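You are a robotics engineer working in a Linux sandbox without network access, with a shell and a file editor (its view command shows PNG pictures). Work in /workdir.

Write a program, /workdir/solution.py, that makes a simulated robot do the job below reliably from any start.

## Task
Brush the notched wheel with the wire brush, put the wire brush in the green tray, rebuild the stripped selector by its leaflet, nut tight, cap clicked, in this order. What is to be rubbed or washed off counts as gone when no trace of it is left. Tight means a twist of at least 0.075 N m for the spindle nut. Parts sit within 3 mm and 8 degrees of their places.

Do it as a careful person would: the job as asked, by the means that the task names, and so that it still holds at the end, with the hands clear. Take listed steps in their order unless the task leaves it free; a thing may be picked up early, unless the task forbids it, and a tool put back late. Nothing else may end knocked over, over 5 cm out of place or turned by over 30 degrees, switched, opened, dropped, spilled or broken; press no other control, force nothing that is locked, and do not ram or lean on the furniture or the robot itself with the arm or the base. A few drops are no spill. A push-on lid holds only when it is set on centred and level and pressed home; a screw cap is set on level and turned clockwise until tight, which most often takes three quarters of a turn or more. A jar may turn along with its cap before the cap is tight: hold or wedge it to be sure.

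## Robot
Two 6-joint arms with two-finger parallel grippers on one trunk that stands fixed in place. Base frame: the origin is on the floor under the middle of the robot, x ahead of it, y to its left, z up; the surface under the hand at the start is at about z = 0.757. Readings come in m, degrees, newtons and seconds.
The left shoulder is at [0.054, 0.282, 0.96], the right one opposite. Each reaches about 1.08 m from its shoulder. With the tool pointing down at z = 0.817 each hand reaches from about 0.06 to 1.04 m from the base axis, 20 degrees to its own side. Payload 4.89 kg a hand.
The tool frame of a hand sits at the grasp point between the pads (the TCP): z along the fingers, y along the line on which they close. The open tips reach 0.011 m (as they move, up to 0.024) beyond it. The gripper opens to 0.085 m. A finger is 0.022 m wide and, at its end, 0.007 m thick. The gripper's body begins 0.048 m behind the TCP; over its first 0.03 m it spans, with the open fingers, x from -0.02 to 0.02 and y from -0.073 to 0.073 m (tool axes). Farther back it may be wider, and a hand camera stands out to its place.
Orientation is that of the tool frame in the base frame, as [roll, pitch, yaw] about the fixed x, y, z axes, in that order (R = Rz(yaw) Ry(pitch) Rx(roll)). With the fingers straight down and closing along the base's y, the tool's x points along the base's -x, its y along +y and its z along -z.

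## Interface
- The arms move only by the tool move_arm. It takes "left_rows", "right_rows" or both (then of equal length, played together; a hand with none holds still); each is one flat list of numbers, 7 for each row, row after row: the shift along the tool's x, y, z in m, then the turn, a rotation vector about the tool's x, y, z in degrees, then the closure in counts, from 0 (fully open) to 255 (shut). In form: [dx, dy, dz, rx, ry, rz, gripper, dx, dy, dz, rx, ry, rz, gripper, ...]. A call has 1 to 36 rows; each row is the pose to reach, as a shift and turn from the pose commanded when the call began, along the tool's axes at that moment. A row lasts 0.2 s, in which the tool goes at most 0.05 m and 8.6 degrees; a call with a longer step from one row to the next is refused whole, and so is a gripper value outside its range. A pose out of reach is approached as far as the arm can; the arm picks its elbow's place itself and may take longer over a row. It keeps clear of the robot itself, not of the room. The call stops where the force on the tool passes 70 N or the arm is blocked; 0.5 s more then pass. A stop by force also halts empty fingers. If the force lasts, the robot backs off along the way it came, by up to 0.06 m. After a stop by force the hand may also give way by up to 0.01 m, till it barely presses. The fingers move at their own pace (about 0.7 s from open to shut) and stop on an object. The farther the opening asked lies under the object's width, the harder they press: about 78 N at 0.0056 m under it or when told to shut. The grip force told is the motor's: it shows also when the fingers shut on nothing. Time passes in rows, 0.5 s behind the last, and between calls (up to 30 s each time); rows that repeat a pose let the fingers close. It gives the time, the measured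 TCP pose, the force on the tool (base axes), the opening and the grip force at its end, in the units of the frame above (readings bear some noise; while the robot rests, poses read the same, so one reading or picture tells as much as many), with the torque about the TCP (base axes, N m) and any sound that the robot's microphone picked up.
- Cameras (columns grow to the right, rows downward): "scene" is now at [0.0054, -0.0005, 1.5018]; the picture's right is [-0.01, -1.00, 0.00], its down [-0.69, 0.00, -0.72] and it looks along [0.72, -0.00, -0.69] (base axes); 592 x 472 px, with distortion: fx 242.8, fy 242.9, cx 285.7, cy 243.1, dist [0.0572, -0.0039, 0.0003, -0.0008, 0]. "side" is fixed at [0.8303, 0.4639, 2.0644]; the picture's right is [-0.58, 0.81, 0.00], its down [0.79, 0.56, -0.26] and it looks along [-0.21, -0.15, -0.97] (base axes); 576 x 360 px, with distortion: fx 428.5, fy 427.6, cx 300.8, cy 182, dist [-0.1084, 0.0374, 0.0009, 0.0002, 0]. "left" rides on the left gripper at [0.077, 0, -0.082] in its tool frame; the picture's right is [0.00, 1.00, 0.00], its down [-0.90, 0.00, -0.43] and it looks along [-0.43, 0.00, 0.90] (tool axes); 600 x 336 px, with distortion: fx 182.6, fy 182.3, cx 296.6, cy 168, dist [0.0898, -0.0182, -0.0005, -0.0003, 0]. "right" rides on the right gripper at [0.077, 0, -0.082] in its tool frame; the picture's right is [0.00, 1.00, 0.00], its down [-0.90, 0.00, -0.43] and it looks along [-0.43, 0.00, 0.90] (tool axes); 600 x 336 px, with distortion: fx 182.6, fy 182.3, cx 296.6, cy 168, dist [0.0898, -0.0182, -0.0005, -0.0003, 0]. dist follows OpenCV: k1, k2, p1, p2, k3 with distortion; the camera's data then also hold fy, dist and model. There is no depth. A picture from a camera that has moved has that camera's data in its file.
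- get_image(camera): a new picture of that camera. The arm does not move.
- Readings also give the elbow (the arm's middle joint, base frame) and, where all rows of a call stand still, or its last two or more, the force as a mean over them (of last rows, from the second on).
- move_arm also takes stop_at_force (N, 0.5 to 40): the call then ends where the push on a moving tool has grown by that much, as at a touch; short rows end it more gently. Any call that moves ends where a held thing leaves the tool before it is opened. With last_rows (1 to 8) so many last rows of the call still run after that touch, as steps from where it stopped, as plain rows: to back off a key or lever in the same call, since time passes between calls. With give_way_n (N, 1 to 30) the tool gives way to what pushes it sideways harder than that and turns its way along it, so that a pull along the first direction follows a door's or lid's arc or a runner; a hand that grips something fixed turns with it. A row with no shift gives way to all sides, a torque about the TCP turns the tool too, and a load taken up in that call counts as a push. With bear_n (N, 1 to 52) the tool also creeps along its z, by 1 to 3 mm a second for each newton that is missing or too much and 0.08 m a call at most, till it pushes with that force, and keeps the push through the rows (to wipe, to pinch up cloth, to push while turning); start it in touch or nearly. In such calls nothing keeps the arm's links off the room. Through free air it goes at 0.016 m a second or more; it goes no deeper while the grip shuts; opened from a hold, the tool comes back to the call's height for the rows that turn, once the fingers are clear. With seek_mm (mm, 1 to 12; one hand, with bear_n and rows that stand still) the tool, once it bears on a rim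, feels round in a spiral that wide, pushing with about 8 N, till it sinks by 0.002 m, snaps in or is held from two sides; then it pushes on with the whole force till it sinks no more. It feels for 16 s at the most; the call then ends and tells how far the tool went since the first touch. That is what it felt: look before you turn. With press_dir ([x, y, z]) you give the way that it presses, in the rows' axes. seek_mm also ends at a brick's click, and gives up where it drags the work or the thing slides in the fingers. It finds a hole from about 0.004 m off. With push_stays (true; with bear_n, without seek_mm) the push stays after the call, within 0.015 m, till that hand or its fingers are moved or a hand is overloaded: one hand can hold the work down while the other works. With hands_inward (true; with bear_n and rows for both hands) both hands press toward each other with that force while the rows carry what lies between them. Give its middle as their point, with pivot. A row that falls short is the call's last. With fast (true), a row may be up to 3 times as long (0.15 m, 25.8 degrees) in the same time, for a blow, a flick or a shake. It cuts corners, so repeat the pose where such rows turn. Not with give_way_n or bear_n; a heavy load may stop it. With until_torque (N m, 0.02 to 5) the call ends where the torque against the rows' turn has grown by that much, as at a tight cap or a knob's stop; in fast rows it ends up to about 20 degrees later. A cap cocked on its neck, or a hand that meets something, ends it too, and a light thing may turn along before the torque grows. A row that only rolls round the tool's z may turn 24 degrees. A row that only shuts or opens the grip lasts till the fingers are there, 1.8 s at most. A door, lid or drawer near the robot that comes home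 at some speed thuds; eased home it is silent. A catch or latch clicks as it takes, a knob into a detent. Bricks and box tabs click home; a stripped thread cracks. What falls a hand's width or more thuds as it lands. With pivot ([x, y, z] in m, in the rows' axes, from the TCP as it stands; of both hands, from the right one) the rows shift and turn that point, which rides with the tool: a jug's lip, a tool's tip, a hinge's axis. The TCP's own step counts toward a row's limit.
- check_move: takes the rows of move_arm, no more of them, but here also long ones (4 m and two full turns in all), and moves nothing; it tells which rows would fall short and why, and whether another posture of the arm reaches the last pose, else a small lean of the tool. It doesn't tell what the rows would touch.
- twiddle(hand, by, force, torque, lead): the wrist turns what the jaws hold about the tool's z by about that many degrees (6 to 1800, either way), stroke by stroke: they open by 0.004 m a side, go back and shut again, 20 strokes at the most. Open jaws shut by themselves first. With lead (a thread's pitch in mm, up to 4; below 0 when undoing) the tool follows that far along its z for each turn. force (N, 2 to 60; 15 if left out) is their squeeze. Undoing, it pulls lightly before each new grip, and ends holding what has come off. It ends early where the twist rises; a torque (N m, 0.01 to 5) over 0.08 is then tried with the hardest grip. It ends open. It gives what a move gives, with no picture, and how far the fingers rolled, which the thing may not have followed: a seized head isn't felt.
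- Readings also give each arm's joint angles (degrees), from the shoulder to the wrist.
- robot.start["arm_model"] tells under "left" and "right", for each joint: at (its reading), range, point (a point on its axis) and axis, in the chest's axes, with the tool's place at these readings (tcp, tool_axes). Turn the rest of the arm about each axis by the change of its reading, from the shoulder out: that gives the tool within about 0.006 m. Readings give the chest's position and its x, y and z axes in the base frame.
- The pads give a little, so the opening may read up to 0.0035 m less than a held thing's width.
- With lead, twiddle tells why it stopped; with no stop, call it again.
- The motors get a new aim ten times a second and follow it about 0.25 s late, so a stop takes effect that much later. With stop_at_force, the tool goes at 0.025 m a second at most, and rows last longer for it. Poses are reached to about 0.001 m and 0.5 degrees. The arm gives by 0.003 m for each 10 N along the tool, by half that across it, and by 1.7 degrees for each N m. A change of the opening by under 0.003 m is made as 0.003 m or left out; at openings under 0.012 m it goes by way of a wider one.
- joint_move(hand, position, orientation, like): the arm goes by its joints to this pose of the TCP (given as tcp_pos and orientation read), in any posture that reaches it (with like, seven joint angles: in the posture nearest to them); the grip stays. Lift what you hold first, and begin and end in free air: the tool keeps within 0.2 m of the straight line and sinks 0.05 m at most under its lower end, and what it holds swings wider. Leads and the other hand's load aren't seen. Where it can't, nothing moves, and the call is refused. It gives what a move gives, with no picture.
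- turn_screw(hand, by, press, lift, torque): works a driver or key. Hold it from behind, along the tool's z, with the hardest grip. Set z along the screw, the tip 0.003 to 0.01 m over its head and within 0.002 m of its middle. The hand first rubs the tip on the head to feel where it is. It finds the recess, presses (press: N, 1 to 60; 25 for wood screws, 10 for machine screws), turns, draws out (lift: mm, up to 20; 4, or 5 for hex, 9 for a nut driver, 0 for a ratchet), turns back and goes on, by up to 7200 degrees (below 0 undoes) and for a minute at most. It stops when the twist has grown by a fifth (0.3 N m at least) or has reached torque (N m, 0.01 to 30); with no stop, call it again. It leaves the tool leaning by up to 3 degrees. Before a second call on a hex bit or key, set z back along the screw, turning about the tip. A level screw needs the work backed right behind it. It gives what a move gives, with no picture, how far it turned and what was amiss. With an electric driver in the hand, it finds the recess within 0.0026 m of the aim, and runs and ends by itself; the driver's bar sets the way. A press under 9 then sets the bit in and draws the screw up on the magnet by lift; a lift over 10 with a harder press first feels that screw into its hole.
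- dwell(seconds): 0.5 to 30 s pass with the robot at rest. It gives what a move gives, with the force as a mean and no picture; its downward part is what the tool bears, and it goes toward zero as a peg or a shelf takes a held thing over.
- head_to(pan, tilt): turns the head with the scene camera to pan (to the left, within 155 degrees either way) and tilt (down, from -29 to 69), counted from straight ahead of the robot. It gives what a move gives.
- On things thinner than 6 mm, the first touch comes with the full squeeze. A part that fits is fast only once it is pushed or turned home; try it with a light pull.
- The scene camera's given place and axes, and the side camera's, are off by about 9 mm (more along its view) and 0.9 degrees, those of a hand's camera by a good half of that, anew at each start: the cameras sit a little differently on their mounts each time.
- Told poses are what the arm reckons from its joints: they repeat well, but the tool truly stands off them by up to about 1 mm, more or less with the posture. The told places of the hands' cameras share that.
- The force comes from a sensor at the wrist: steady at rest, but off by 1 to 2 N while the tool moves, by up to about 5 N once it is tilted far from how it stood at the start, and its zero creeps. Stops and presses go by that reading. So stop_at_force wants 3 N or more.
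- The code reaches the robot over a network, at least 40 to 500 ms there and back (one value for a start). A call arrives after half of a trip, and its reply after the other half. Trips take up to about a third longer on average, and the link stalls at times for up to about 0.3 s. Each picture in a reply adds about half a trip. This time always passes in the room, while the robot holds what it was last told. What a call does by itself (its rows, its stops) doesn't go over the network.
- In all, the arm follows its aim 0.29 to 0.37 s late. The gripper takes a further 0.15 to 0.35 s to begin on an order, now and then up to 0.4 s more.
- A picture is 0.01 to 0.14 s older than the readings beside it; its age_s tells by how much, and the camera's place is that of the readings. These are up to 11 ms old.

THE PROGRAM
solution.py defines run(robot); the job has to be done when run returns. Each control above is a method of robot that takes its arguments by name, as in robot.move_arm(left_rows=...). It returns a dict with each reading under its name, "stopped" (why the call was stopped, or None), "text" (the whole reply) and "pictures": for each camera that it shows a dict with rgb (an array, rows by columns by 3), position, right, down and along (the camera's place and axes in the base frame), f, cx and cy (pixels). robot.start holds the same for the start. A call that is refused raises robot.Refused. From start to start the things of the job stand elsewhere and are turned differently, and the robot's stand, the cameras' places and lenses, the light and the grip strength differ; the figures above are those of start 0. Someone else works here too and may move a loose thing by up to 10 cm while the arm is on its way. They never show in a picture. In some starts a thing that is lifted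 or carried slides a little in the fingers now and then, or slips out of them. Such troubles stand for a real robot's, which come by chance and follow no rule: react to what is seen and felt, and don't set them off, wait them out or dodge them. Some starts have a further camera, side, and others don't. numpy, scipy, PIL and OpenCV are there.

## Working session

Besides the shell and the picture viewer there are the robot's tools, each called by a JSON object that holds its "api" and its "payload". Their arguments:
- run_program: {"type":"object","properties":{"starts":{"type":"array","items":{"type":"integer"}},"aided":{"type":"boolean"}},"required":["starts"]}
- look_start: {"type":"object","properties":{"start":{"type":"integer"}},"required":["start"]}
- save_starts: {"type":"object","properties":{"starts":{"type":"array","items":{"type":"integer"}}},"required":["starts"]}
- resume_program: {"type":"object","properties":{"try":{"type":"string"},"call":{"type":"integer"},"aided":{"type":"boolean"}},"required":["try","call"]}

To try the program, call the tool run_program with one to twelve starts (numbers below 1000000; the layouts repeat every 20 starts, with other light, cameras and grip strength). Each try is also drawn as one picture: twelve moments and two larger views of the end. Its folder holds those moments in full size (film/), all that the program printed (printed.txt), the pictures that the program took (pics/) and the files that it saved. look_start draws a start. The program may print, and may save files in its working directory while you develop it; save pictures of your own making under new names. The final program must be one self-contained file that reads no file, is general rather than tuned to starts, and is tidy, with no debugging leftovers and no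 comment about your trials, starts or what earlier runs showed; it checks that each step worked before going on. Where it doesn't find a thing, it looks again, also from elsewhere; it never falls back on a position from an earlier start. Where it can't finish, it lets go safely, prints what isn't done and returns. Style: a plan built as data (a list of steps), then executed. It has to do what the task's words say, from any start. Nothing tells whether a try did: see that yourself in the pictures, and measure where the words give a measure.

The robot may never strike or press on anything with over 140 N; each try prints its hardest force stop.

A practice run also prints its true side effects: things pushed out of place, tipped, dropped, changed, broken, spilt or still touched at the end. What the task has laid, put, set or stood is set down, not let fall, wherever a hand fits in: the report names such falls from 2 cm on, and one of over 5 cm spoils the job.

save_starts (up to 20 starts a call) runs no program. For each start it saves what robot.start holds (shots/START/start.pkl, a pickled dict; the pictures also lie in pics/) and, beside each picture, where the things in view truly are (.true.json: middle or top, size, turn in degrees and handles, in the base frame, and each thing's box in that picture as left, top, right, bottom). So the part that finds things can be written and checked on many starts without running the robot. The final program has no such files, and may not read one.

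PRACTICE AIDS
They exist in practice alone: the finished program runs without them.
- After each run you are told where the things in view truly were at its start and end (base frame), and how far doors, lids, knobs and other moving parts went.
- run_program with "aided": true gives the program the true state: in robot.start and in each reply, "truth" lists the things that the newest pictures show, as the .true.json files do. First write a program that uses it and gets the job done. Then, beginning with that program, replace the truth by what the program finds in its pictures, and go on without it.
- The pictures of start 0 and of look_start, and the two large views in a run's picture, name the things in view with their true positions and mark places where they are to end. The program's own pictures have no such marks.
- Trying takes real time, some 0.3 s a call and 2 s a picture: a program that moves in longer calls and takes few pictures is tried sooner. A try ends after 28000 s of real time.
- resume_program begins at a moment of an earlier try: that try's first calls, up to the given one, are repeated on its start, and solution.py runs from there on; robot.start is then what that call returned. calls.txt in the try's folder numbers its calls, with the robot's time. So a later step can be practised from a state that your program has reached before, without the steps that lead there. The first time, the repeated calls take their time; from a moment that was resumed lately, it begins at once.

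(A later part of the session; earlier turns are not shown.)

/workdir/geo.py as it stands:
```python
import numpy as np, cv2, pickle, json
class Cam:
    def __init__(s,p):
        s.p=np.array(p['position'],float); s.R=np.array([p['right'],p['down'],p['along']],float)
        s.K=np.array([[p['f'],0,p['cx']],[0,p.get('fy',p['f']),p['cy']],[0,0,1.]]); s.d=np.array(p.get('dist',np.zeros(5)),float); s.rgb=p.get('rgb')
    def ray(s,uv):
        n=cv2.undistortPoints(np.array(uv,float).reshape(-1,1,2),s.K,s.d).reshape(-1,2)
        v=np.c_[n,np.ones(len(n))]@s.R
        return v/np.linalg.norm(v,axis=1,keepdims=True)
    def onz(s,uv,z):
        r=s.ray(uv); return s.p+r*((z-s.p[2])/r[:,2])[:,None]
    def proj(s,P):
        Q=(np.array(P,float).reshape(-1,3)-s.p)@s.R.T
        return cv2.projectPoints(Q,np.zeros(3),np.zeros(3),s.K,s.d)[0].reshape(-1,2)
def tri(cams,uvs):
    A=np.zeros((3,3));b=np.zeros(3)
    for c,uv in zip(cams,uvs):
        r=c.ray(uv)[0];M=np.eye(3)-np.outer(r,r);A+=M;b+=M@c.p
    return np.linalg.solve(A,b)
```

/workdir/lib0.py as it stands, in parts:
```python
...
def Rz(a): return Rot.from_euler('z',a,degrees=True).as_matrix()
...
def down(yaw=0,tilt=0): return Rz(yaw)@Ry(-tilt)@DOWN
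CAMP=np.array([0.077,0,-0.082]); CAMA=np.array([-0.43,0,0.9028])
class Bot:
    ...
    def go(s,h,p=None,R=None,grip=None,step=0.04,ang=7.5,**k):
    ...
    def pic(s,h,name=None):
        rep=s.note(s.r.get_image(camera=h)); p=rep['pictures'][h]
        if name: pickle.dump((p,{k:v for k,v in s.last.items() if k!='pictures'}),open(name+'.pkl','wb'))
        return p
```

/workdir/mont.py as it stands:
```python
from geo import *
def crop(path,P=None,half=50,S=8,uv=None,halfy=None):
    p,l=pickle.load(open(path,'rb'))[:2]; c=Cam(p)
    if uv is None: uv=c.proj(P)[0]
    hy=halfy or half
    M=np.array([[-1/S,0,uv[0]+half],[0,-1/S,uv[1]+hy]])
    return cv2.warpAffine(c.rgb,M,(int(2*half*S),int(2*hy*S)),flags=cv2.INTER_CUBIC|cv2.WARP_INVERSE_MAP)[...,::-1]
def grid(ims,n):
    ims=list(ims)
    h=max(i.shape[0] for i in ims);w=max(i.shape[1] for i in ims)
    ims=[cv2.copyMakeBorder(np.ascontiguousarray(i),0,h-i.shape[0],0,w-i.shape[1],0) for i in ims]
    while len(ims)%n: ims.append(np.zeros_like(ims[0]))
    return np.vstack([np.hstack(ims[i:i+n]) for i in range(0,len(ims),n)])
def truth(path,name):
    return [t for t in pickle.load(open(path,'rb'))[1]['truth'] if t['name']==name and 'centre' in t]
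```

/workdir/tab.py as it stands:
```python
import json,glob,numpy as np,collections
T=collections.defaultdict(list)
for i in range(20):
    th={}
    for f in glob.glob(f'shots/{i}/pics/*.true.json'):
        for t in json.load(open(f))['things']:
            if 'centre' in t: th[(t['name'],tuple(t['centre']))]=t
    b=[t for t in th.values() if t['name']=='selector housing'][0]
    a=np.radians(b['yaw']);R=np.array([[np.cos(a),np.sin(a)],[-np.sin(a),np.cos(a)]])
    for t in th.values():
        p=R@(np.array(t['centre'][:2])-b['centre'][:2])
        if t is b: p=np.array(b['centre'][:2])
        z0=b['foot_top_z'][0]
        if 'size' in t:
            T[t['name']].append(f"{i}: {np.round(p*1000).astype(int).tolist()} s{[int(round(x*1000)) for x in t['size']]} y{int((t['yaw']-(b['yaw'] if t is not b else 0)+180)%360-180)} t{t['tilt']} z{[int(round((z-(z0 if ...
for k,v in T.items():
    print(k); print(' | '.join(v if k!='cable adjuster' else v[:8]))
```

View /workdir/v/a.png

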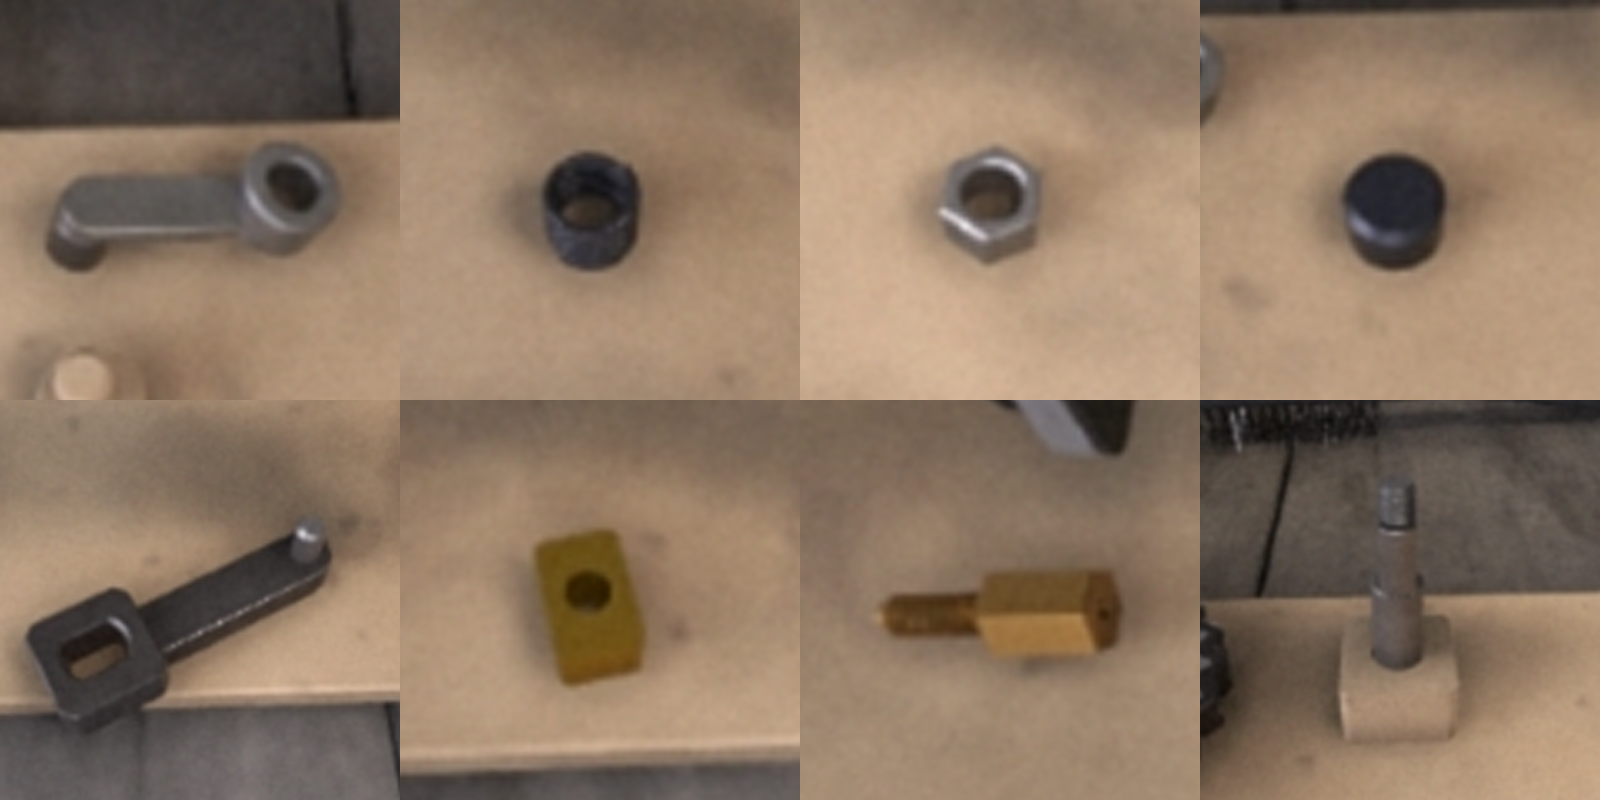

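View /workdir/v/b.png

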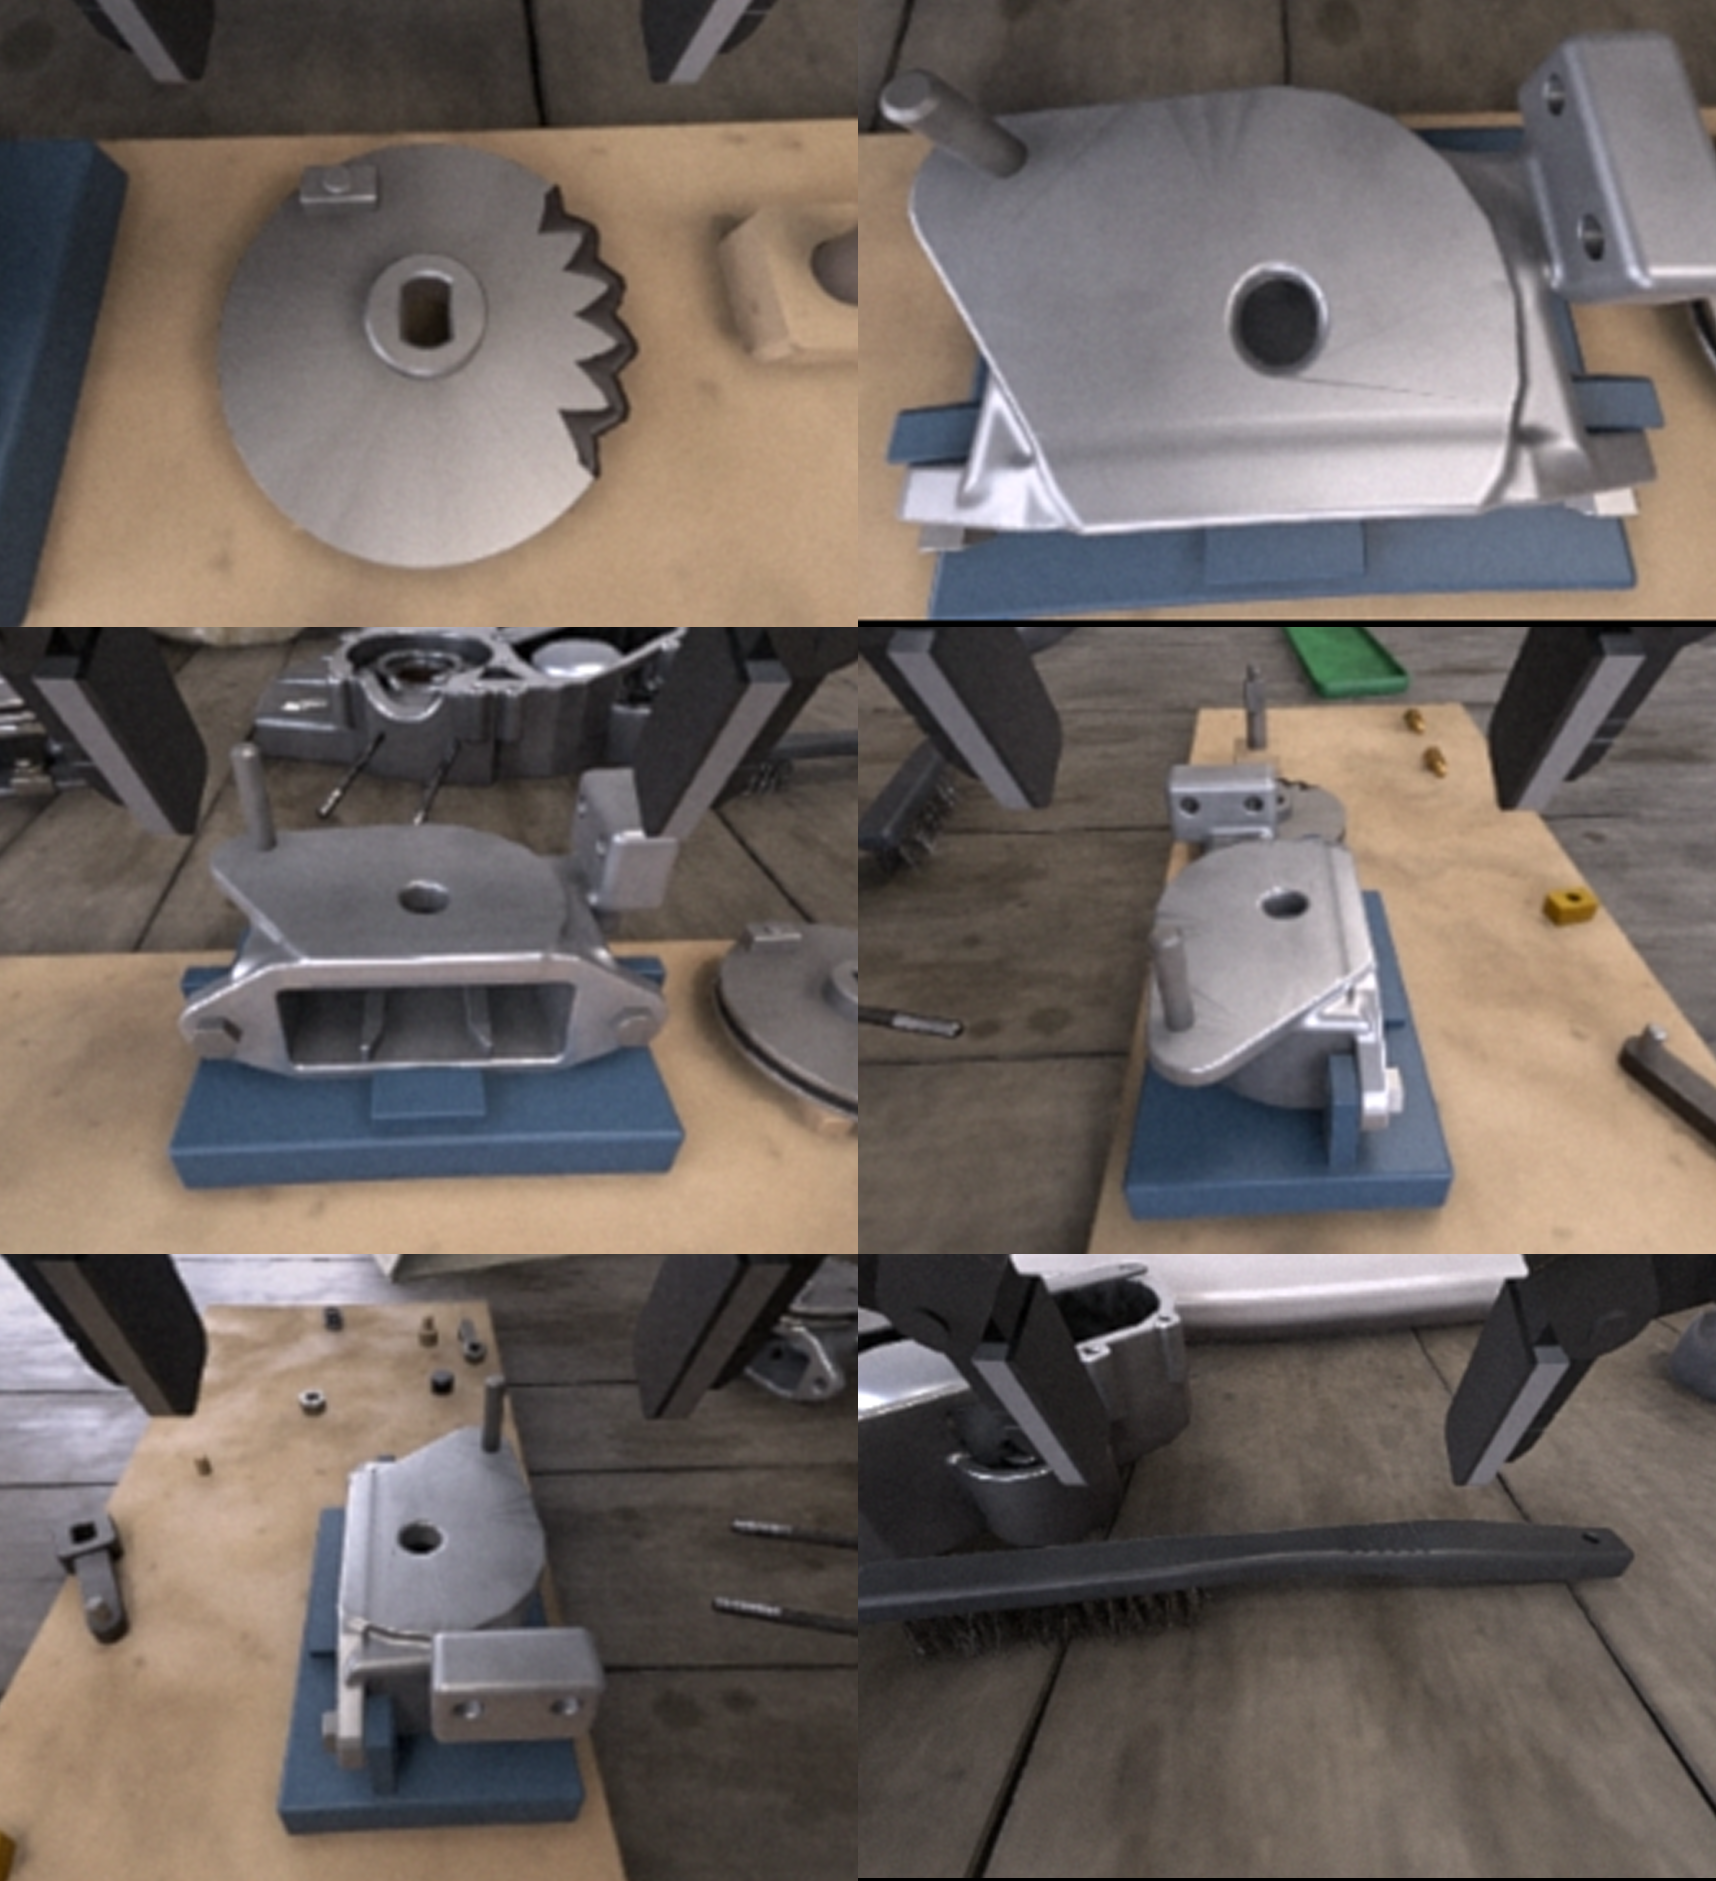

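{"api": "save_starts", "payload": {"starts": [20,21,22,23,28,29,30,36,37,39,40,43]}}

```text
shots/20: start.pkl, pics/000_scene.true.json, pics/000_right.true.json, pics/000_left.true.json, pics/000_side.true.json
shots/21: start.pkl, pics/000_scene.true.json, pics/000_right.true.json, pics/000_left.true.json, pics/000_side.true.json
shots/22: start.pkl, pics/000_scene.true.json, pics/000_right.true.json, pics/000_left.true.json, pics/000_side.true.json
shots/23: start.pkl, pics/000_scene.true.json, pics/000_right.true.json, pics/000_left.true.json, pics/000_side.true.json
shots/28: start.pkl, pics/000_scene.true.json, pics/000_right.true.json, pics/000_left.true.json, pics/000_side.true.json
shots/29: start.pkl, pics/000_scene.true.json, pics/000_right.true.json, pics/000_left.true.json, pics/000_side.true.json
shots/30: start.pkl, pics/000_scene.true.json, pics/000_right.true.json, pics/000_left.true.json, pics/000_side.true.json
shots/36: start.pkl, pics/000_scene.true.json, pics/000_right.true.json, pics/000_left.true.json, pics/000_side.true.json
shots/37: start.pkl, pics/000_scene.true.json, pics/000_right.true.json, pics/000_left.true.json, pics/000_side.true.json
shots/39: start.pkl, pics/000_scene.true.json, pics/000_right.true.json, pics/000_left.true.json, pics/000_side.true.json
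shots/40: start.pkl, pics/000_scene.true.json, pics/000_right.true.json, pics/000_left.true.json, pics/000_side.true.json
shots/43: start.pkl, pics/000_scene.true.json, pics/000_right.true.json, pics/000_left.true.json, pics/000_side.true.json
```

```bash
cd /workdir; sed -i 's/for i in range(20):/import sys\nfor i in map(int,sys.argv[1:]):/' tab.py; python3 tab.py 0 20 40 3 23 43 9 29 16 36 19 39 | head -14
```

```text
wire brush
0: [234,202] s[247,20,30] y-173 t0 z[-9,21] | 20: [234,202] s[247,20,30] y-173 t0 z[-9,21] | 40: [234,202] s[247,20,30] y-173 t0 z[-9,21] | 3: [291,194] s[234,19,28] y107 t0 z[-9,20] | 23: [291,195] s[234,19,28] y107 t0 z[-9,20] | 43: [291,194] s[234,19,28] y107 t0 z[-9,20] | 9: [266,198] s[232,19,28] y-81 t0 z[-9,19] | 29: [266,198] s[232,19,28] y-81 t0 z[-9,19] | 16: [319,142] s[241,20,29] y149 t0 z[-9,21] | 36: [318,142] s[241,20,29] y149 t0 z[-9,21] | 19: [270,191] s[235,19,28] y172 t0 z[-9,20] | 39: [270,191] s[235,19,28] y172 t0 z[-9,20]
notched wheel
0: [129,2] s[77,77,18] y-180 t0 z[8,26] | 20: [129,2] s[77,77,18] y-180 t0 z[8,26] | 40: [129,2] s[77,77,18] y-180 t0 z[8,26] | 3: [123,1] s[73,73,17] y-180 t0 z[7,25] | 23: [123,1] s[73,73,17] y-180 t0 z[7,25] | 43: [123,1] s[73,73,17] y-180 t0 z[7,25] | 9: [121,58] s[72,72,17] y-105 t15 z[-11,28] | 29: [121,56] s[72,72,17] y-105 t16 z[-11,29] | 16: [152,-58] s[75,75,18] y-87 t7 z[0,27] | 36: [151,-58] s[75,75,18] y-87 t7 z[0,27] | 19: [122,32] s[73,73,17] y-3 t0 z[8,25] | 39: [122,32] s[73,73,17] y-3 t0 z[8,25]
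shift arm
0: [-39,-131] s[22,65,19] y117 t0 z[0,19] | 20: [-39,-131] s[22,65,19] y117 t0 z[0,19] | 40: [-39,-131] s[22,65,19] y117 t0 z[0,19] | 3: [-110,-151] s[21,62,18] y-83 t27 z[-11,18] | 23: [-110,-150] s[21,62,18] y-85 t31 z[-11,19] | 43: [-110,-151] s[21,62,18] y-85 t28 z[-11,18] | 9: [-169,-27] s[21,61,18] y66 t0 z[0,17] | 29: [-169,-27] s[21,61,18] y66 t0 z[0,17] | 16: [155,-145] s[21,64,19] y60 t0 z[0,19] | 36: [155,-145] s[21,64,19] y60 t0 z[0,19] | 19: [-105,-160] s[21,62,18] y-69 t23 z[-11,17] | 39: [-105,-163] s[21,62,18] y-65 t22 z[-11,17]
selector spindle
0: [209,10] s[12,12,65] y0 t0 z[0,66] | 20: [209,10] s[12,12,65] y0 t0 z[0,66] | 40: [209,10] s[12,12,65] y0 t0 z[0,66] | 3: [199,8] s[11,11,62] y0 t0 z[0,62] | 23: [199,8] s[11,11,62] y0 t0 z[0,62] | 43: [199,8] s[11,11,62] y0 t0 z[0,62] | 9: [198,8] s[11,11,61] y0 t0 z[0,61] | 29: [198,8] s[11,11,61] y0 t0 z[0,61] | 16: [206,8] s[12,12,64] y0 t0 z[0,64] | 36: [205,8] s[12,12,64] y0 t0 z[0,64] | 19: [199,10] s[11,11,62] y0 t0 z[0,62] | 39: [200,10] s[11,11,62] y0 t0 z[0,62]
lever spring
0: [-263,-55] s[13,13,13] y-140 t0 z[0,13] | 20: [-263,-55] s[13,13,13] y-140 t0 z[0,13] | 40: [-263,-55] s[13,13,13] y-140 t0 z[0,13] | 3: [-196,63] s[12,12,12] y5 t0 z[-9,4] | 23: [-196,63] s[12,12,12] y5 t0 z[-9,4] | 43: [-196,63] s[12,12,12] y5 t0 z[-9,4] | 9: [-173,43] s[12,12,12] y96 t0 z[0,12] | 29: [-173,43] s[12,12,12] y96 t0 z[0,12] | 16: [-214,30] s[13,12,13] y-126 t0 z[0,13] | 36: [-214,30] s[13,12,13] y-126 t0 z[0,13] | 19: [-205,-106] s[13,12,12] y72 t0 z[0,12] | 39: [-205,-105] s[13,12,12] y72 t0 z[0,12]
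detent lever
0: [-228,35] s[15,37,18] y-89 t18 z[-9,20] | 20: [-228,35] s[15,37,18] y-89 t18 z[-9,20] | 40: [-228,35] s[15,37,18] y-89 t18 z[-9,20] | 3: [13,-153] s[14,35,17] y-70 t168 z[-13,11] | 23: [15,-160] s[14,35,17] y-71 t168 z[-13,11] | 43: [13,-156] s[14,35,17] y-70 t168 z[-13,11] | 9: [-300,57] s[14,35,17] y-127 t18 z[-17,10] | 29: [-301,57] s[14,35,17] y-126 t18 z[-17,10] | 16: [-51,-153] s[14,36,18] y-88 t18 z[-17,10] | 36: [-53,-153] s[14,36,18] y-79 t18 z[-17,10] | 19: [-245,-156] s[14,35,17] y14 t90 z[-15,7] | 39: [-241,-156] s[14,35,17] y13 t90 z[-15,7]
brass shoe
0: [65,-127] s[18,12,10] y102 t0 z[0,10] | 20: [65,-127] s[18,12,10] y102 t0 z[0,10] | 40: [65,-127] s[18,12,10] y102 t0 z[0,10] | 3: [-6,-104] s[17,11,9] y179 t0 z[0,9] | 23: [-6,-104] s[17,11,9] y179 t0 z[0,9] | 43: [-6,-104] s[17,11,9] y179 t0 z[0,9] | 9: [-281,-35] s[17,11,9] y41 t0 z[0,9] | 29: [-281,-35] s[17,11,9] y41 t0 z[0,9] | 16: [-258,-156] s[18,12,10] y-90 t90 z[-9,9] | 36: [-259,-157] s[18,12,10] y90 t90 z[-9,9] | 19: [-239,-97] s[17,11,9] y-1 t0 z[0,10] | 39: [-239,-97] s[17,11,9] y-1 t0 z[0,10]
```

```bash
cd /workdir
cat lib0.py > solution.py; cat >> solution.py <<'E'
def run(robot):
    b=Bot(robot)
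    T=dict(b.truth)
    H=T['selector housing']; hc=np.array(H['centre']); hc[2]=H['foot_top_z'][0]; yaw=H['yaw']+90; B=Rz(H['yaw'])
    b.go('right',[0.5,-0.5,1.15],down(0,0))
    def cam_at(h,p,y,t,name):
        R=down(yaw+y,t); b.go(h,hc+B@np.array(p)-R@CAMP,R); b.pic(h,name)
    V=[((-0.33,-0.08,0.22),-50,0),((-0.25,0.0,0.22),0,-15),((-0.25,-0.17,0.22),0,0),((-0.12,-0.05,0.22),60,0),((-0.08,-0.22,0.20),0,20),((0.0,-0.03,0.25),0,-10),((0.08,-0.17,0.22),0,0),((0.13,-0.05,0.23),-60,0),((0.25,0.0,0.22),0,-15),((0.25,-0.17,0.22),20,0)]
    for i,(p,y,t) in enumerate(V): cam_at('left',p,y,t,f's{i}')
    c=np.array(T['notched wheel']['centre'])
    b.go('left',c+[0.03,0,0.12],down());b.go('left',c+[0.03,0,0.05],down()); b.pic('left','wheel')
E
```

```text
(no output)
```

{"api": "run_program", "payload": {"starts": [0,3,19,16], "aided": true}}

```text
start 0: the program ran to its end; ended at 30 s after 24 calls; force stops 0; side effects: none; picture: runs/005_start0/film.png
truly, at the start (base frame, m): wire brush middle [0.933, -0.044, 0.772], turned 99.0 degrees; notched wheel middle [0.73, 0.054, 0.783], turned 92.0 degrees; green tray top [0.682, -0.328, 0.761], turned -81.0 degrees; shift arm middle [0.591, 0.217, 0.776], turned 29.0 degrees; selector spindle middle [0.74, -0.026, 0.799], turned -88.0 degrees; lever spring middle [0.659, 0.444, 0.773], turned 132.0 degrees; detent lever middle [0.75, 0.412, 0.772], turned -177.0 degrees; brass shoe middle [0.598, 0.114, 0.771], turned 14.0 degrees; cable adjuster middle [0.63, -0.026, 0.772], turned 2.0 degrees; cable adjuster middle [0.632, -0.09, 0.772], turned 2.0 degrees; spindle nut middle [0.658, 0.345, 0.771], turned 174.0 degrees; black pivot cap middle [0.731, 0.367, 0.771], turned 23.0 degrees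; selector housing middle [0.723, 0.183, 0.811], turned -88.0 degrees; selector parts board middle [0.677, 0.171, 0.771], turned -88.0 degrees; green tray middle [0.682, -0.328, 0.764], turned -81.0 degrees; selector wheel middle [0.936, 0.402, 0.803], turned to 0.0 degrees (shut -36.0, open 36.0)
truly, at the end (base frame, m): wire brush middle [0.933, -0.044, 0.772], turned 99.0 degrees; notched wheel middle [0.73, 0.054, 0.783], turned 92.0 degrees; green tray top [0.682, -0.328, 0.761], turned -81.0 degrees; shift arm middle [0.591, 0.217, 0.776], turned 29.0 degrees; selector spindle middle [0.74, -0.026, 0.799], turned -88.0 degrees; detent lever middle [0.75, 0.412, 0.772], turned -177.0 degrees; brass shoe middle [0.598, 0.114, 0.771], turned 14.0 degrees; cable adjuster middle [0.63, -0.026, 0.772], turned 2.0 degrees; cable adjuster middle [0.632, -0.09, 0.772], turned 2.0 degrees; selector housing middle [0.723, 0.183, 0.811], turned -88.0 degrees; selector parts board middle [0.677, 0.171, 0.771], turned -88.0 degrees; domed hub cap middle [1.004, 0.093, 0.795], turned -88.0 degrees; flywheel side crankcase middle [0.979, 0.149, 0.785], turned -88.0 degrees; steel strap middle [1.082, 0.089, 0.813], turned -43.0 degrees; piston middle [0.615, -0.541, 0.787], turned -58.0 degrees; selector wheel middle [0.936, 0.402, 0.803], turned to 0.0 degrees (shut -36.0, open 36.0)
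truly, parts that move: selector wheel turns from -36 (shut) to 36 (open) degrees: 0 at the start, 0 to 0 on the way, 0 at the end; roller lever turns from 0 (shut) to 18 (open) degrees: 0 at the start, 0 to 0 on the way, 0 at the end

start 3: the program ran to its end; ended at 36 s after 24 calls; force stops 0; side effects: none; picture: runs/005_start3/film.png
truly, at the start (base frame, m): wire brush middle [0.928, -0.037, 0.771], turned 17.0 degrees; notched wheel middle [0.735, 0.131, 0.782], turned 90.0 degrees; green tray top [0.693, -0.242, 0.761], turned -77.0 degrees; shift arm middle [0.583, 0.364, 0.769], turned -173.0 degrees; selector spindle middle [0.742, 0.055, 0.797], turned -90.0 degrees; lever spring middle [0.797, 0.45, 0.764], turned -85.0 degrees; detent lever middle [0.581, 0.241, 0.765], turned -160.0 degrees; brass shoe middle [0.63, 0.26, 0.771], turned 89.0 degrees; cable adjuster middle [0.638, 0.06, 0.771], turned 0.0 degrees; cable adjuster middle [0.637, -0.001, 0.771], turned 0.0 degrees; spindle nut middle [0.671, 0.335, 0.77], turned 129.0 degrees; black pivot cap middle [0.691, 0.421, 0.771], turned -155.0 degrees; green tray middle [0.693, -0.242, 0.764], turned -77.0 degrees; selector parts board middle [0.69, 0.245, 0.771], turned -90.0 degrees; selector housing middle [0.734, 0.254, 0.809], turned -90.0 degrees; piston middle [0.599, -0.465, 0.787], turned -60.0 degrees
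truly, at the end (base frame, m): wire brush middle [0.928, -0.037, 0.771], turned 17.0 degrees; notched wheel middle [0.735, 0.131, 0.782], turned 90.0 degrees; green tray top [0.693, -0.242, 0.761], turned -77.0 degrees; shift arm middle [0.583, 0.364, 0.769], turned -173.0 degrees; selector spindle middle [0.742, 0.055, 0.797], turned -90.0 degrees; detent lever middle [0.581, 0.241, 0.765], turned -160.0 degrees; brass shoe middle [0.63, 0.26, 0.771], turned 89.0 degrees; cable adjuster middle [0.638, 0.06, 0.771], turned 0.0 degrees; cable adjuster middle [0.637, -0.001, 0.771], turned 0.0 degrees; selector housing middle [0.734, 0.254, 0.809], turned -90.0 degrees; selector parts board middle [0.69, 0.245, 0.771], turned -90.0 degrees; domed hub cap middle [1.014, 0.145, 0.796], turned -90.0 degrees; flywheel side crankcase middle [0.991, 0.211, 0.786], turned -90.0 degrees; steel strap middle [1.094, 0.137, 0.816], turned -45.0 degrees; piston middle [0.599, -0.465, 0.787], turned -60.0 degrees; green tray middle [0.693, -0.242, 0.764], turned -77.0 degrees
truly, parts that move: roller lever turns from 0 (shut) to 18 (open) degrees: 0 at the start, 0 to 0 on the way, 0 at the end; selector wheel turns from -36 (shut) to 36 (open) degrees: 0 at the start, 0 to 0 on the way, 0 at the end

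start 19: the program ran to its end; ended at 30 s after 24 calls; force stops 0; side effects: none; picture: runs/005_start19/film.png
truly, at the start (base frame, m): wire brush middle [0.927, 0.032, 0.765], turned 87.0 degrees; notched wheel middle [0.756, 0.165, 0.775], turned -88.0 degrees; green tray top [0.722, -0.23, 0.754], turned -94.0 degrees; shift arm middle [0.544, 0.375, 0.762], turned -154.0 degrees; selector spindle middle [0.74, 0.087, 0.79], turned -85.0 degrees; lever spring middle [0.59, 0.479, 0.765], turned -13.0 degrees; detent lever middle [0.536, 0.514, 0.755], turned -71.0 degrees; brass shoe middle [0.596, 0.514, 0.764], turned -86.0 degrees; cable adjuster middle [0.636, 0.082, 0.764], turned 5.0 degrees; cable adjuster middle [0.641, 0.02, 0.764], turned 5.0 degrees; spindle nut middle [0.642, 0.411, 0.763], turned 42.0 degrees; black pivot cap middle [0.682, 0.559, 0.764], turned -97.0 degrees; green tray middle [0.722, -0.23, 0.757], turned -94.0 degrees; selector housing middle [0.713, 0.284, 0.802], turned -85.0 degrees; selector parts board middle [0.67, 0.271, 0.764], turned -85.0 degrees
truly, at the end (base frame, m): wire brush middle [0.927, 0.032, 0.765], turned 87.0 degrees; notched wheel middle [0.756, 0.165, 0.775], turned -88.0 degrees; green tray top [0.722, -0.23, 0.754], turned -94.0 degrees; shift arm middle [0.544, 0.375, 0.762], turned -154.0 degrees; selector spindle middle [0.74, 0.087, 0.79], turned -85.0 degrees; cable adjuster middle [0.636, 0.082, 0.764], turned 5.0 degrees; cable adjuster middle [0.641, 0.02, 0.764], turned 5.0 degrees; selector housing middle [0.713, 0.284, 0.802], turned -85.0 degrees; selector parts board middle [0.67, 0.271, 0.764], turned -85.0 degrees; domed hub cap middle [1.001, 0.202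, 0.789], turned -85.0 degrees; flywheel side crankcase middle [0.973, 0.265, 0.779], turned -85.0 degrees; steel strap middle [1.065, 0.194, 0.769], turned -46.0 degrees; selector wheel middle [0.916, 0.515, 0.799], turned to 0.0 degrees (shut -36.0, open 36.0); gear selector middle [0.921, 0.517, 0.78], turned -65.0 degrees; piston middle [0.647, -0.444, 0.779], turned -55.0 degrees; green tray middle [0.722, -0.23, 0.757], turned -94.0 degrees
truly, parts that move: roller lever turns from 0 (shut) to 18 (open) degrees: 0.1 at the start, 0.1 to 0.1 on the way, 0.1 at the end; selector wheel turns from -36 (shut) to 36 (open) degrees: 0 at the start, 0 to 0 on the way, 0 at the end

start 16: the program ran to its end; ended at 31 s after 24 calls; force stops 0; side effects: none; picture: runs/005_start16/film.png
truly, at the start (base frame, m): wire brush middle [0.817, -0.23, 0.777], turned 56.0 degrees; notched wheel middle [0.626, -0.053, 0.784], turned -180.0 degrees; green tray top [0.586, -0.397, 0.766], turned -83.0 degrees; shift arm middle [0.539, -0.051, 0.78], turned -33.0 degrees; selector spindle middle [0.689, -0.11, 0.803], turned -93.0 degrees; lever spring middle [0.733, 0.308, 0.777], turned 141.0 degrees; detent lever middle [0.542, 0.155, 0.768], turned 179.0 degrees; brass shoe middle [0.55, 0.362, 0.771], turned 177.0 degrees; cable adjuster middle [0.582, -0.099, 0.776], turned -3.0 degrees; cable adjuster middle [0.578, -0.162, 0.776], turned -3.0 degrees; spindle nut middle [0.686, 0.229, 0.775], turned 134.0 degrees; black pivot cap middle [0.647, 0.254, 0.776], turned 48.0 degrees; selector housing middle [0.692, 0.096, 0.815], turned -93.0 degrees; selector parts board middle [0.646, 0.089, 0.776], turned -93.0 degrees; green tray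 middle [0.586, -0.397, 0.769], turned -83.0 degrees; selector wheel middle [0.925, 0.294, 0.813], turned to 0.0 degrees (shut -36.0, open 36.0)
truly, at the end (base frame, m): wire brush middle [0.817, -0.23, 0.777], turned 56.0 degrees; notched wheel middle [0.626, -0.053, 0.784], turned -180.0 degrees; green tray top [0.586, -0.397, 0.766], turned -83.0 degrees; shift arm middle [0.539, -0.051, 0.78], turned -33.0 degrees; selector spindle middle [0.689, -0.11, 0.803], turned -93.0 degrees; lever spring middle [0.733, 0.308, 0.777], turned 141.0 degrees; detent lever middle [0.542, 0.155, 0.768], turned 179.0 degrees; cable adjuster middle [0.582, -0.099, 0.776], turned -3.0 degrees; cable adjuster middle [0.578, -0.162, 0.776], turned -3.0 degrees; black pivot cap middle [0.647, 0.254, 0.776], turned 48.0 degrees; selector parts board middle [0.646, 0.089, 0.776], turned -93.0 degrees; selector housing middle [0.692, 0.096, 0.815], turned -93.0 degrees; domed hub cap middle [0.962, -0.029, 0.801], turned -93.0 degrees; flywheel side crankcase middle [0.945, 0.038, 0.791], turned -93.0 degrees; green tray middle [0.586, -0.397, 0.769], turned -83.0 degrees; piston middle [0.517, -0.615, 0.79], turned -63.0 degrees
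truly, parts that move: selector wheel turns from -36 (shut) to 36 (open) degrees: 0 at the start, 0 to 0 on the way, 0 at the end; roller lever turns from 0 (shut) to 18 (open) degrees: 0.1 at the start, 0.1 to 0.1 on the way, 0.1 at the end
```

```bash
cd /workdir; ls runs
```

```text
002_start0
003_start0
005_start0
005_start16
005_start19
005_start3
```

```bash
cd /workdir; python3 -c "
from mont import *
ims=[crop(f'runs/005_start{s}/wheel.pkl',truth(f'runs/005_start{s}/wheel.pkl','notched wheel')[0]['centre'],65,3) for s in [0,3,19,16]]
a=grid(ims,4)
b=grid([pickle.load(open(f'runs/005_start{s}/s{i}.pkl','rb'))[0]['rgb'][::-1,::-1,::-1][:,40:560] for s,i in [(3,1),(3,4),(19,0),(19,2),(16,2),(16,4)]],3)
cv2.imwrite('v/a.png',np.vstack([a,b]))
"
```

```text
(no output)
```

View /workdir/v/a.png

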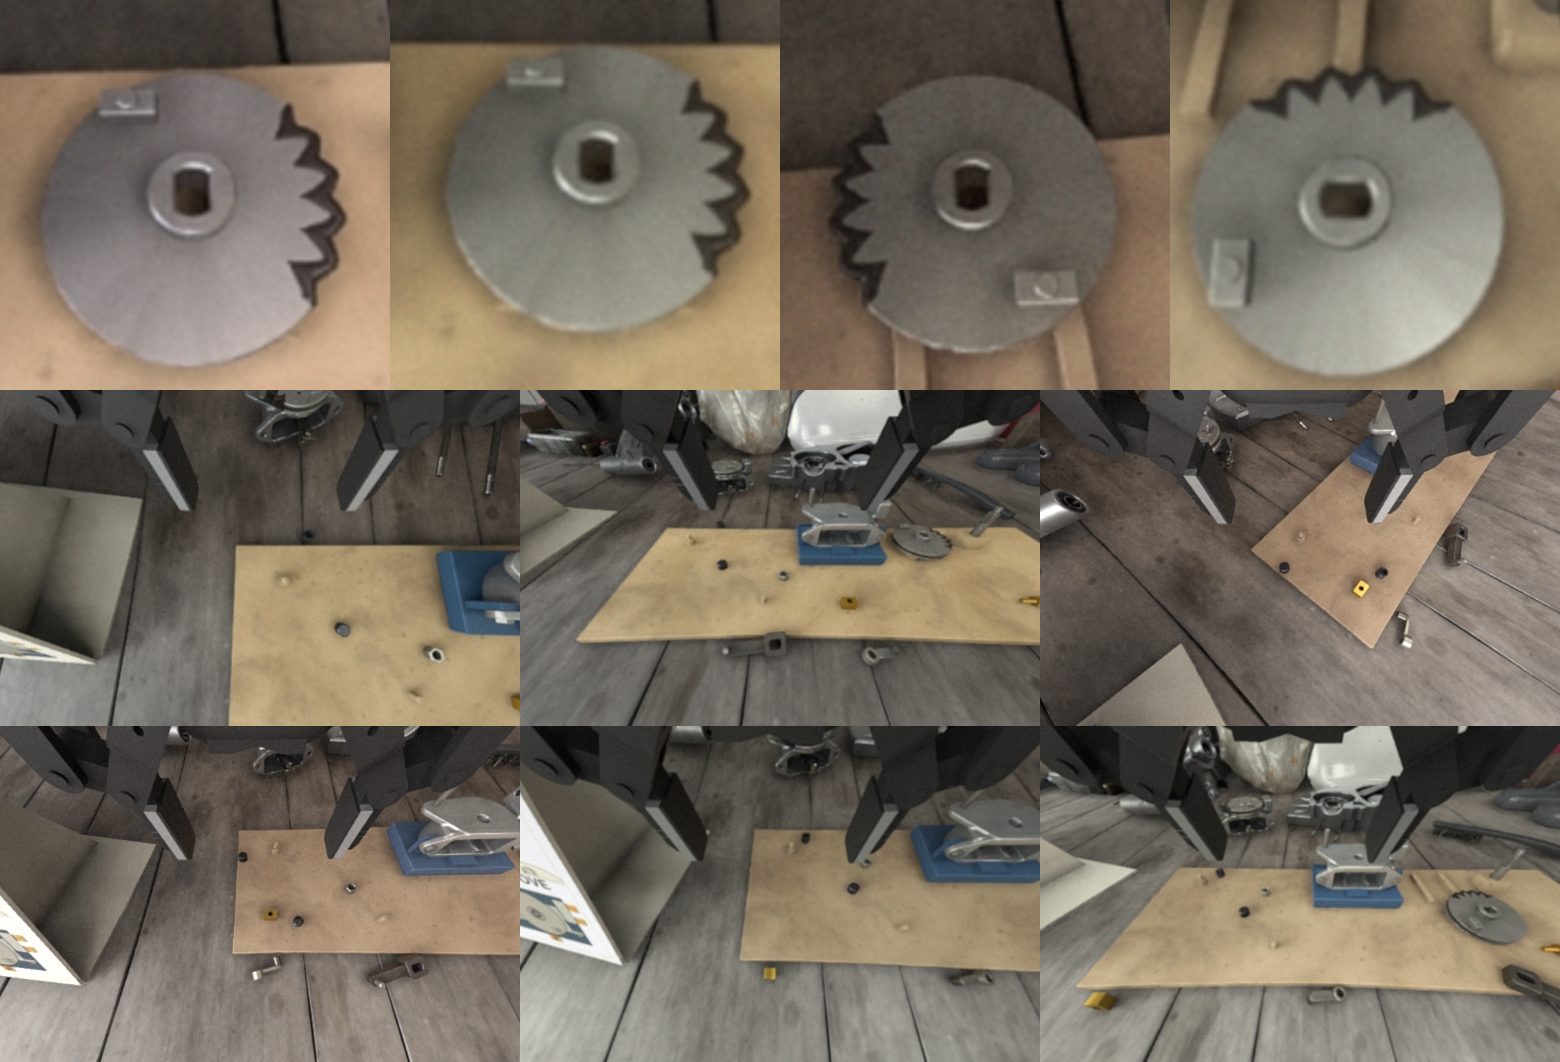

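```bash
cd /workdir; cat > t1.py <<'E'
from geo import *
from scipy.spatial.transform import Rotation as Rot
import glob
np.set_printoptions(precision=2,suppress=True,linewidth=150)
for s in [0,3,19,16]:
    A=[]
    for f in sorted(glob.glob(f'runs/005_start{s}/*.pkl')):
        p,l=pickle.load(open(f,'rb'));c=Cam(p)
        R=Rot.from_euler('xyz',l['left_orientation'],degrees=True).as_matrix()
        A.append([*(R.T@(c.p-l['left_tcp_pos'])*1000),*Rot.from_matrix(R.T@c.R.T).as_euler('zyx',degrees=True)])
    print(s,np.mean(A,0),np.std(A,0),p['f'],p['cx'],p['cy'],p['dist'],p['rgb'].shape)
for s in range(20):
    l=pickle.load(open(f'shots/{s}/start.pkl','rb'))
    o=[]
    for h in ['left','right']:
        p=l['pictures'][h];c=Cam(p)
        R=Rot.from_euler('xyz',l[h+'_orientation'],degrees=True).as_matrix()
        o+=[*(R.T@(c.p-l[h+'_tcp_pos'])*1000),p['f']]
    print(s,np.round(o,1),np.array(l['left_tcp_pos']),np.array(l['right_tcp_pos']),np.round(l['left_joint angles']).astype(int),'side' in l['pictures'])
E
python3 t1.py
```

```text
0 [ 76.69  -1.09 -82.65  90.04 -25.52   0.01] [0.26 0.35 0.45 0.06 0.03 0.07] 182.6 296.6 168.0 [ 0.09 -0.02 -0.   -0.    0.  ] (336, 600, 3)
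3 [ 76.65  -1.25 -82.66  90.   -25.48   0.04] [0.25 0.17 0.28 0.07 0.06 0.05] 182.6 296.6 168.0 [ 0.09 -0.02 -0.   -0.    0.  ] (336, 600, 3)
19 [ 76.63  -1.14 -82.61  90.07 -25.48   0.07] [0.17 0.31 0.19 0.06 0.08 0.06] 182.6 296.6 168.0 [ 0.09 -0.02 -0.   -0.    0.  ] (336, 600, 3)
16 [ 76.67  -1.18 -82.65  90.   -25.47  -0.03] [0.25 0.19 0.27 0.05 0.05 0.05] 182.6 296.6 168.0 [ 0.09 -0.02 -0.   -0.    0.  ] (336, 600, 3)
0 [ 76.6  -1.3 -82.6 182.6  77.3  -1.6 -82.  182.6] [0.59 0.26 1.05] [ 0.55 -0.12  1.12] [  2   8   0  96 104  90   2] True
1 [ 76.6  -1.2 -82.6 182.6  77.6  -1.5 -81.3 182.6] [0.57 0.24 1.05] [ 0.68 -0.39  1.09] [  6   6   0  98 104  90   6] True
2 [ 76.7  -1.1 -82.7 182.6  77.7  -1.6 -81.7 182.6] [0.63 0.23 1.05] [ 0.62 -0.23  1.07] [  6  14   0  88 102  90   6] True
3 [ 76.8  -1.3 -82.7 182.6  77.3  -1.3 -81.8 182.6] [0.5  0.25 1.06] [ 0.54 -0.17  1.05] [  4  -4   0 107 102  90   4] True
4 [ 76.9  -1.1 -82.9 182.6  77.6  -1.8 -81.9 182.6] [0.52 0.22 1.05] [ 0.63 -0.2   1.06] [  8   0   0 103 104  90   8] True
5 [ 76.4  -1.4 -82.  182.6  77.6  -1.3 -81.6 182.6] [0.56 0.04 1.03] [ 0.48 -0.43  1.04] [ 25  18   0  85 103  90  25] True
6 [ 76.6  -1.1 -82.8 182.6  77.5  -1.5 -82.  182.6] [0.53 0.18 1.11] [ 0.57 -0.26  1.03] [12  3  0 92 95 90 12] True
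7 [ 76.6  -1.4 -82.6 182.6  77.3  -1.5 -81.8 182.6] [0.61 0.1  1.07] [ 0.5  -0.26  1.09] [18 19  0 79 98 90 18] True
8 [ 76.6  -1.2 -83.  182.6  77.4  -1.4 -81.9 182.6] [0.63 0.43 1.13] [ 0.55 -0.12  1.05] [-14   8   0  82  90  90 -14] True
9 [ 76.5  -1.1 -82.6 182.6  78.1  -1.6 -81.7 182.6] [0.66 0.41 1.07] [ 0.55 -0.08  1.06] [-12  13   0  86  98  90 -12] True
10 [ 76.6  -1.3 -82.6 182.6  77.6  -1.3 -81.8 182.6] [0.54 0.16 1.07] [ 0.57 -0.3   1.06] [ 14   5   0  95 101  90  14] True
11 [ 76.8  -1.2 -82.6 182.6  77.3  -1.4 -81.6 182.6] [0.6  0.28 1.07] [ 0.52 -0.21  1.03] [  1   7   0  93 100  90   1] True
12 [ 77.2  -1.4 -82.5 182.6  77.3  -1.5 -81.9 182.6] [0.51 0.34 1.08] [ 0.55 -0.12  1.12] [ -7  -6   0 105  99  90  -7] True
13 [ 76.5  -1.1 -82.4 182.6  77.8  -1.5 -81.7 182.6] [0.53 0.17 1.11] [ 0.67 -0.35  1.04] [14  4  0 90 94 90 14] True
14 [ 76.4  -1.3 -82.7 182.6  77.5  -1.6 -81.7 182.6] [0.64 0.23 1.02] [ 0.6  -0.19  1.13] [  6  16   0  90 106  90   6] True
15 [ 76.5  -1.  -82.5 182.6  77.6  -1.4 -81.7 182.6] [ 0.47 -0.    1.11] [ 0.49 -0.42  1.05] [32 11  0 82 93 90 32] True
16 [ 76.8  -1.  -82.3 182.6  77.6  -1.6 -81.6 182.6] [0.59 0.22 1.04] [ 0.51 -0.22  1.08] [  7   9   0  96 105  90   7] True
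17 [ 76.9  -1.1 -82.6 182.6  77.5  -1.7 -81.6 182.6] [0.56 0.27 1.05] [ 0.55 -0.12  1.07] [  2   4   0 101 104  90   2] True
18 [ 76.7  -1.3 -82.6 182.6  77.5  -1.4 -81.7 182.6] [0.63 0.29 1.08] [ 0.51 -0.23  1.09] [-1 11  0 88 99 90 -1] True
19 [ 76.9  -1.4 -82.6 182.6  77.5  -1.8 -81.6 182.6] [0.47 0.4  1.13] [ 0.56 -0.06  1.09] [-17 -14   0 105  90  90 -16] True
```

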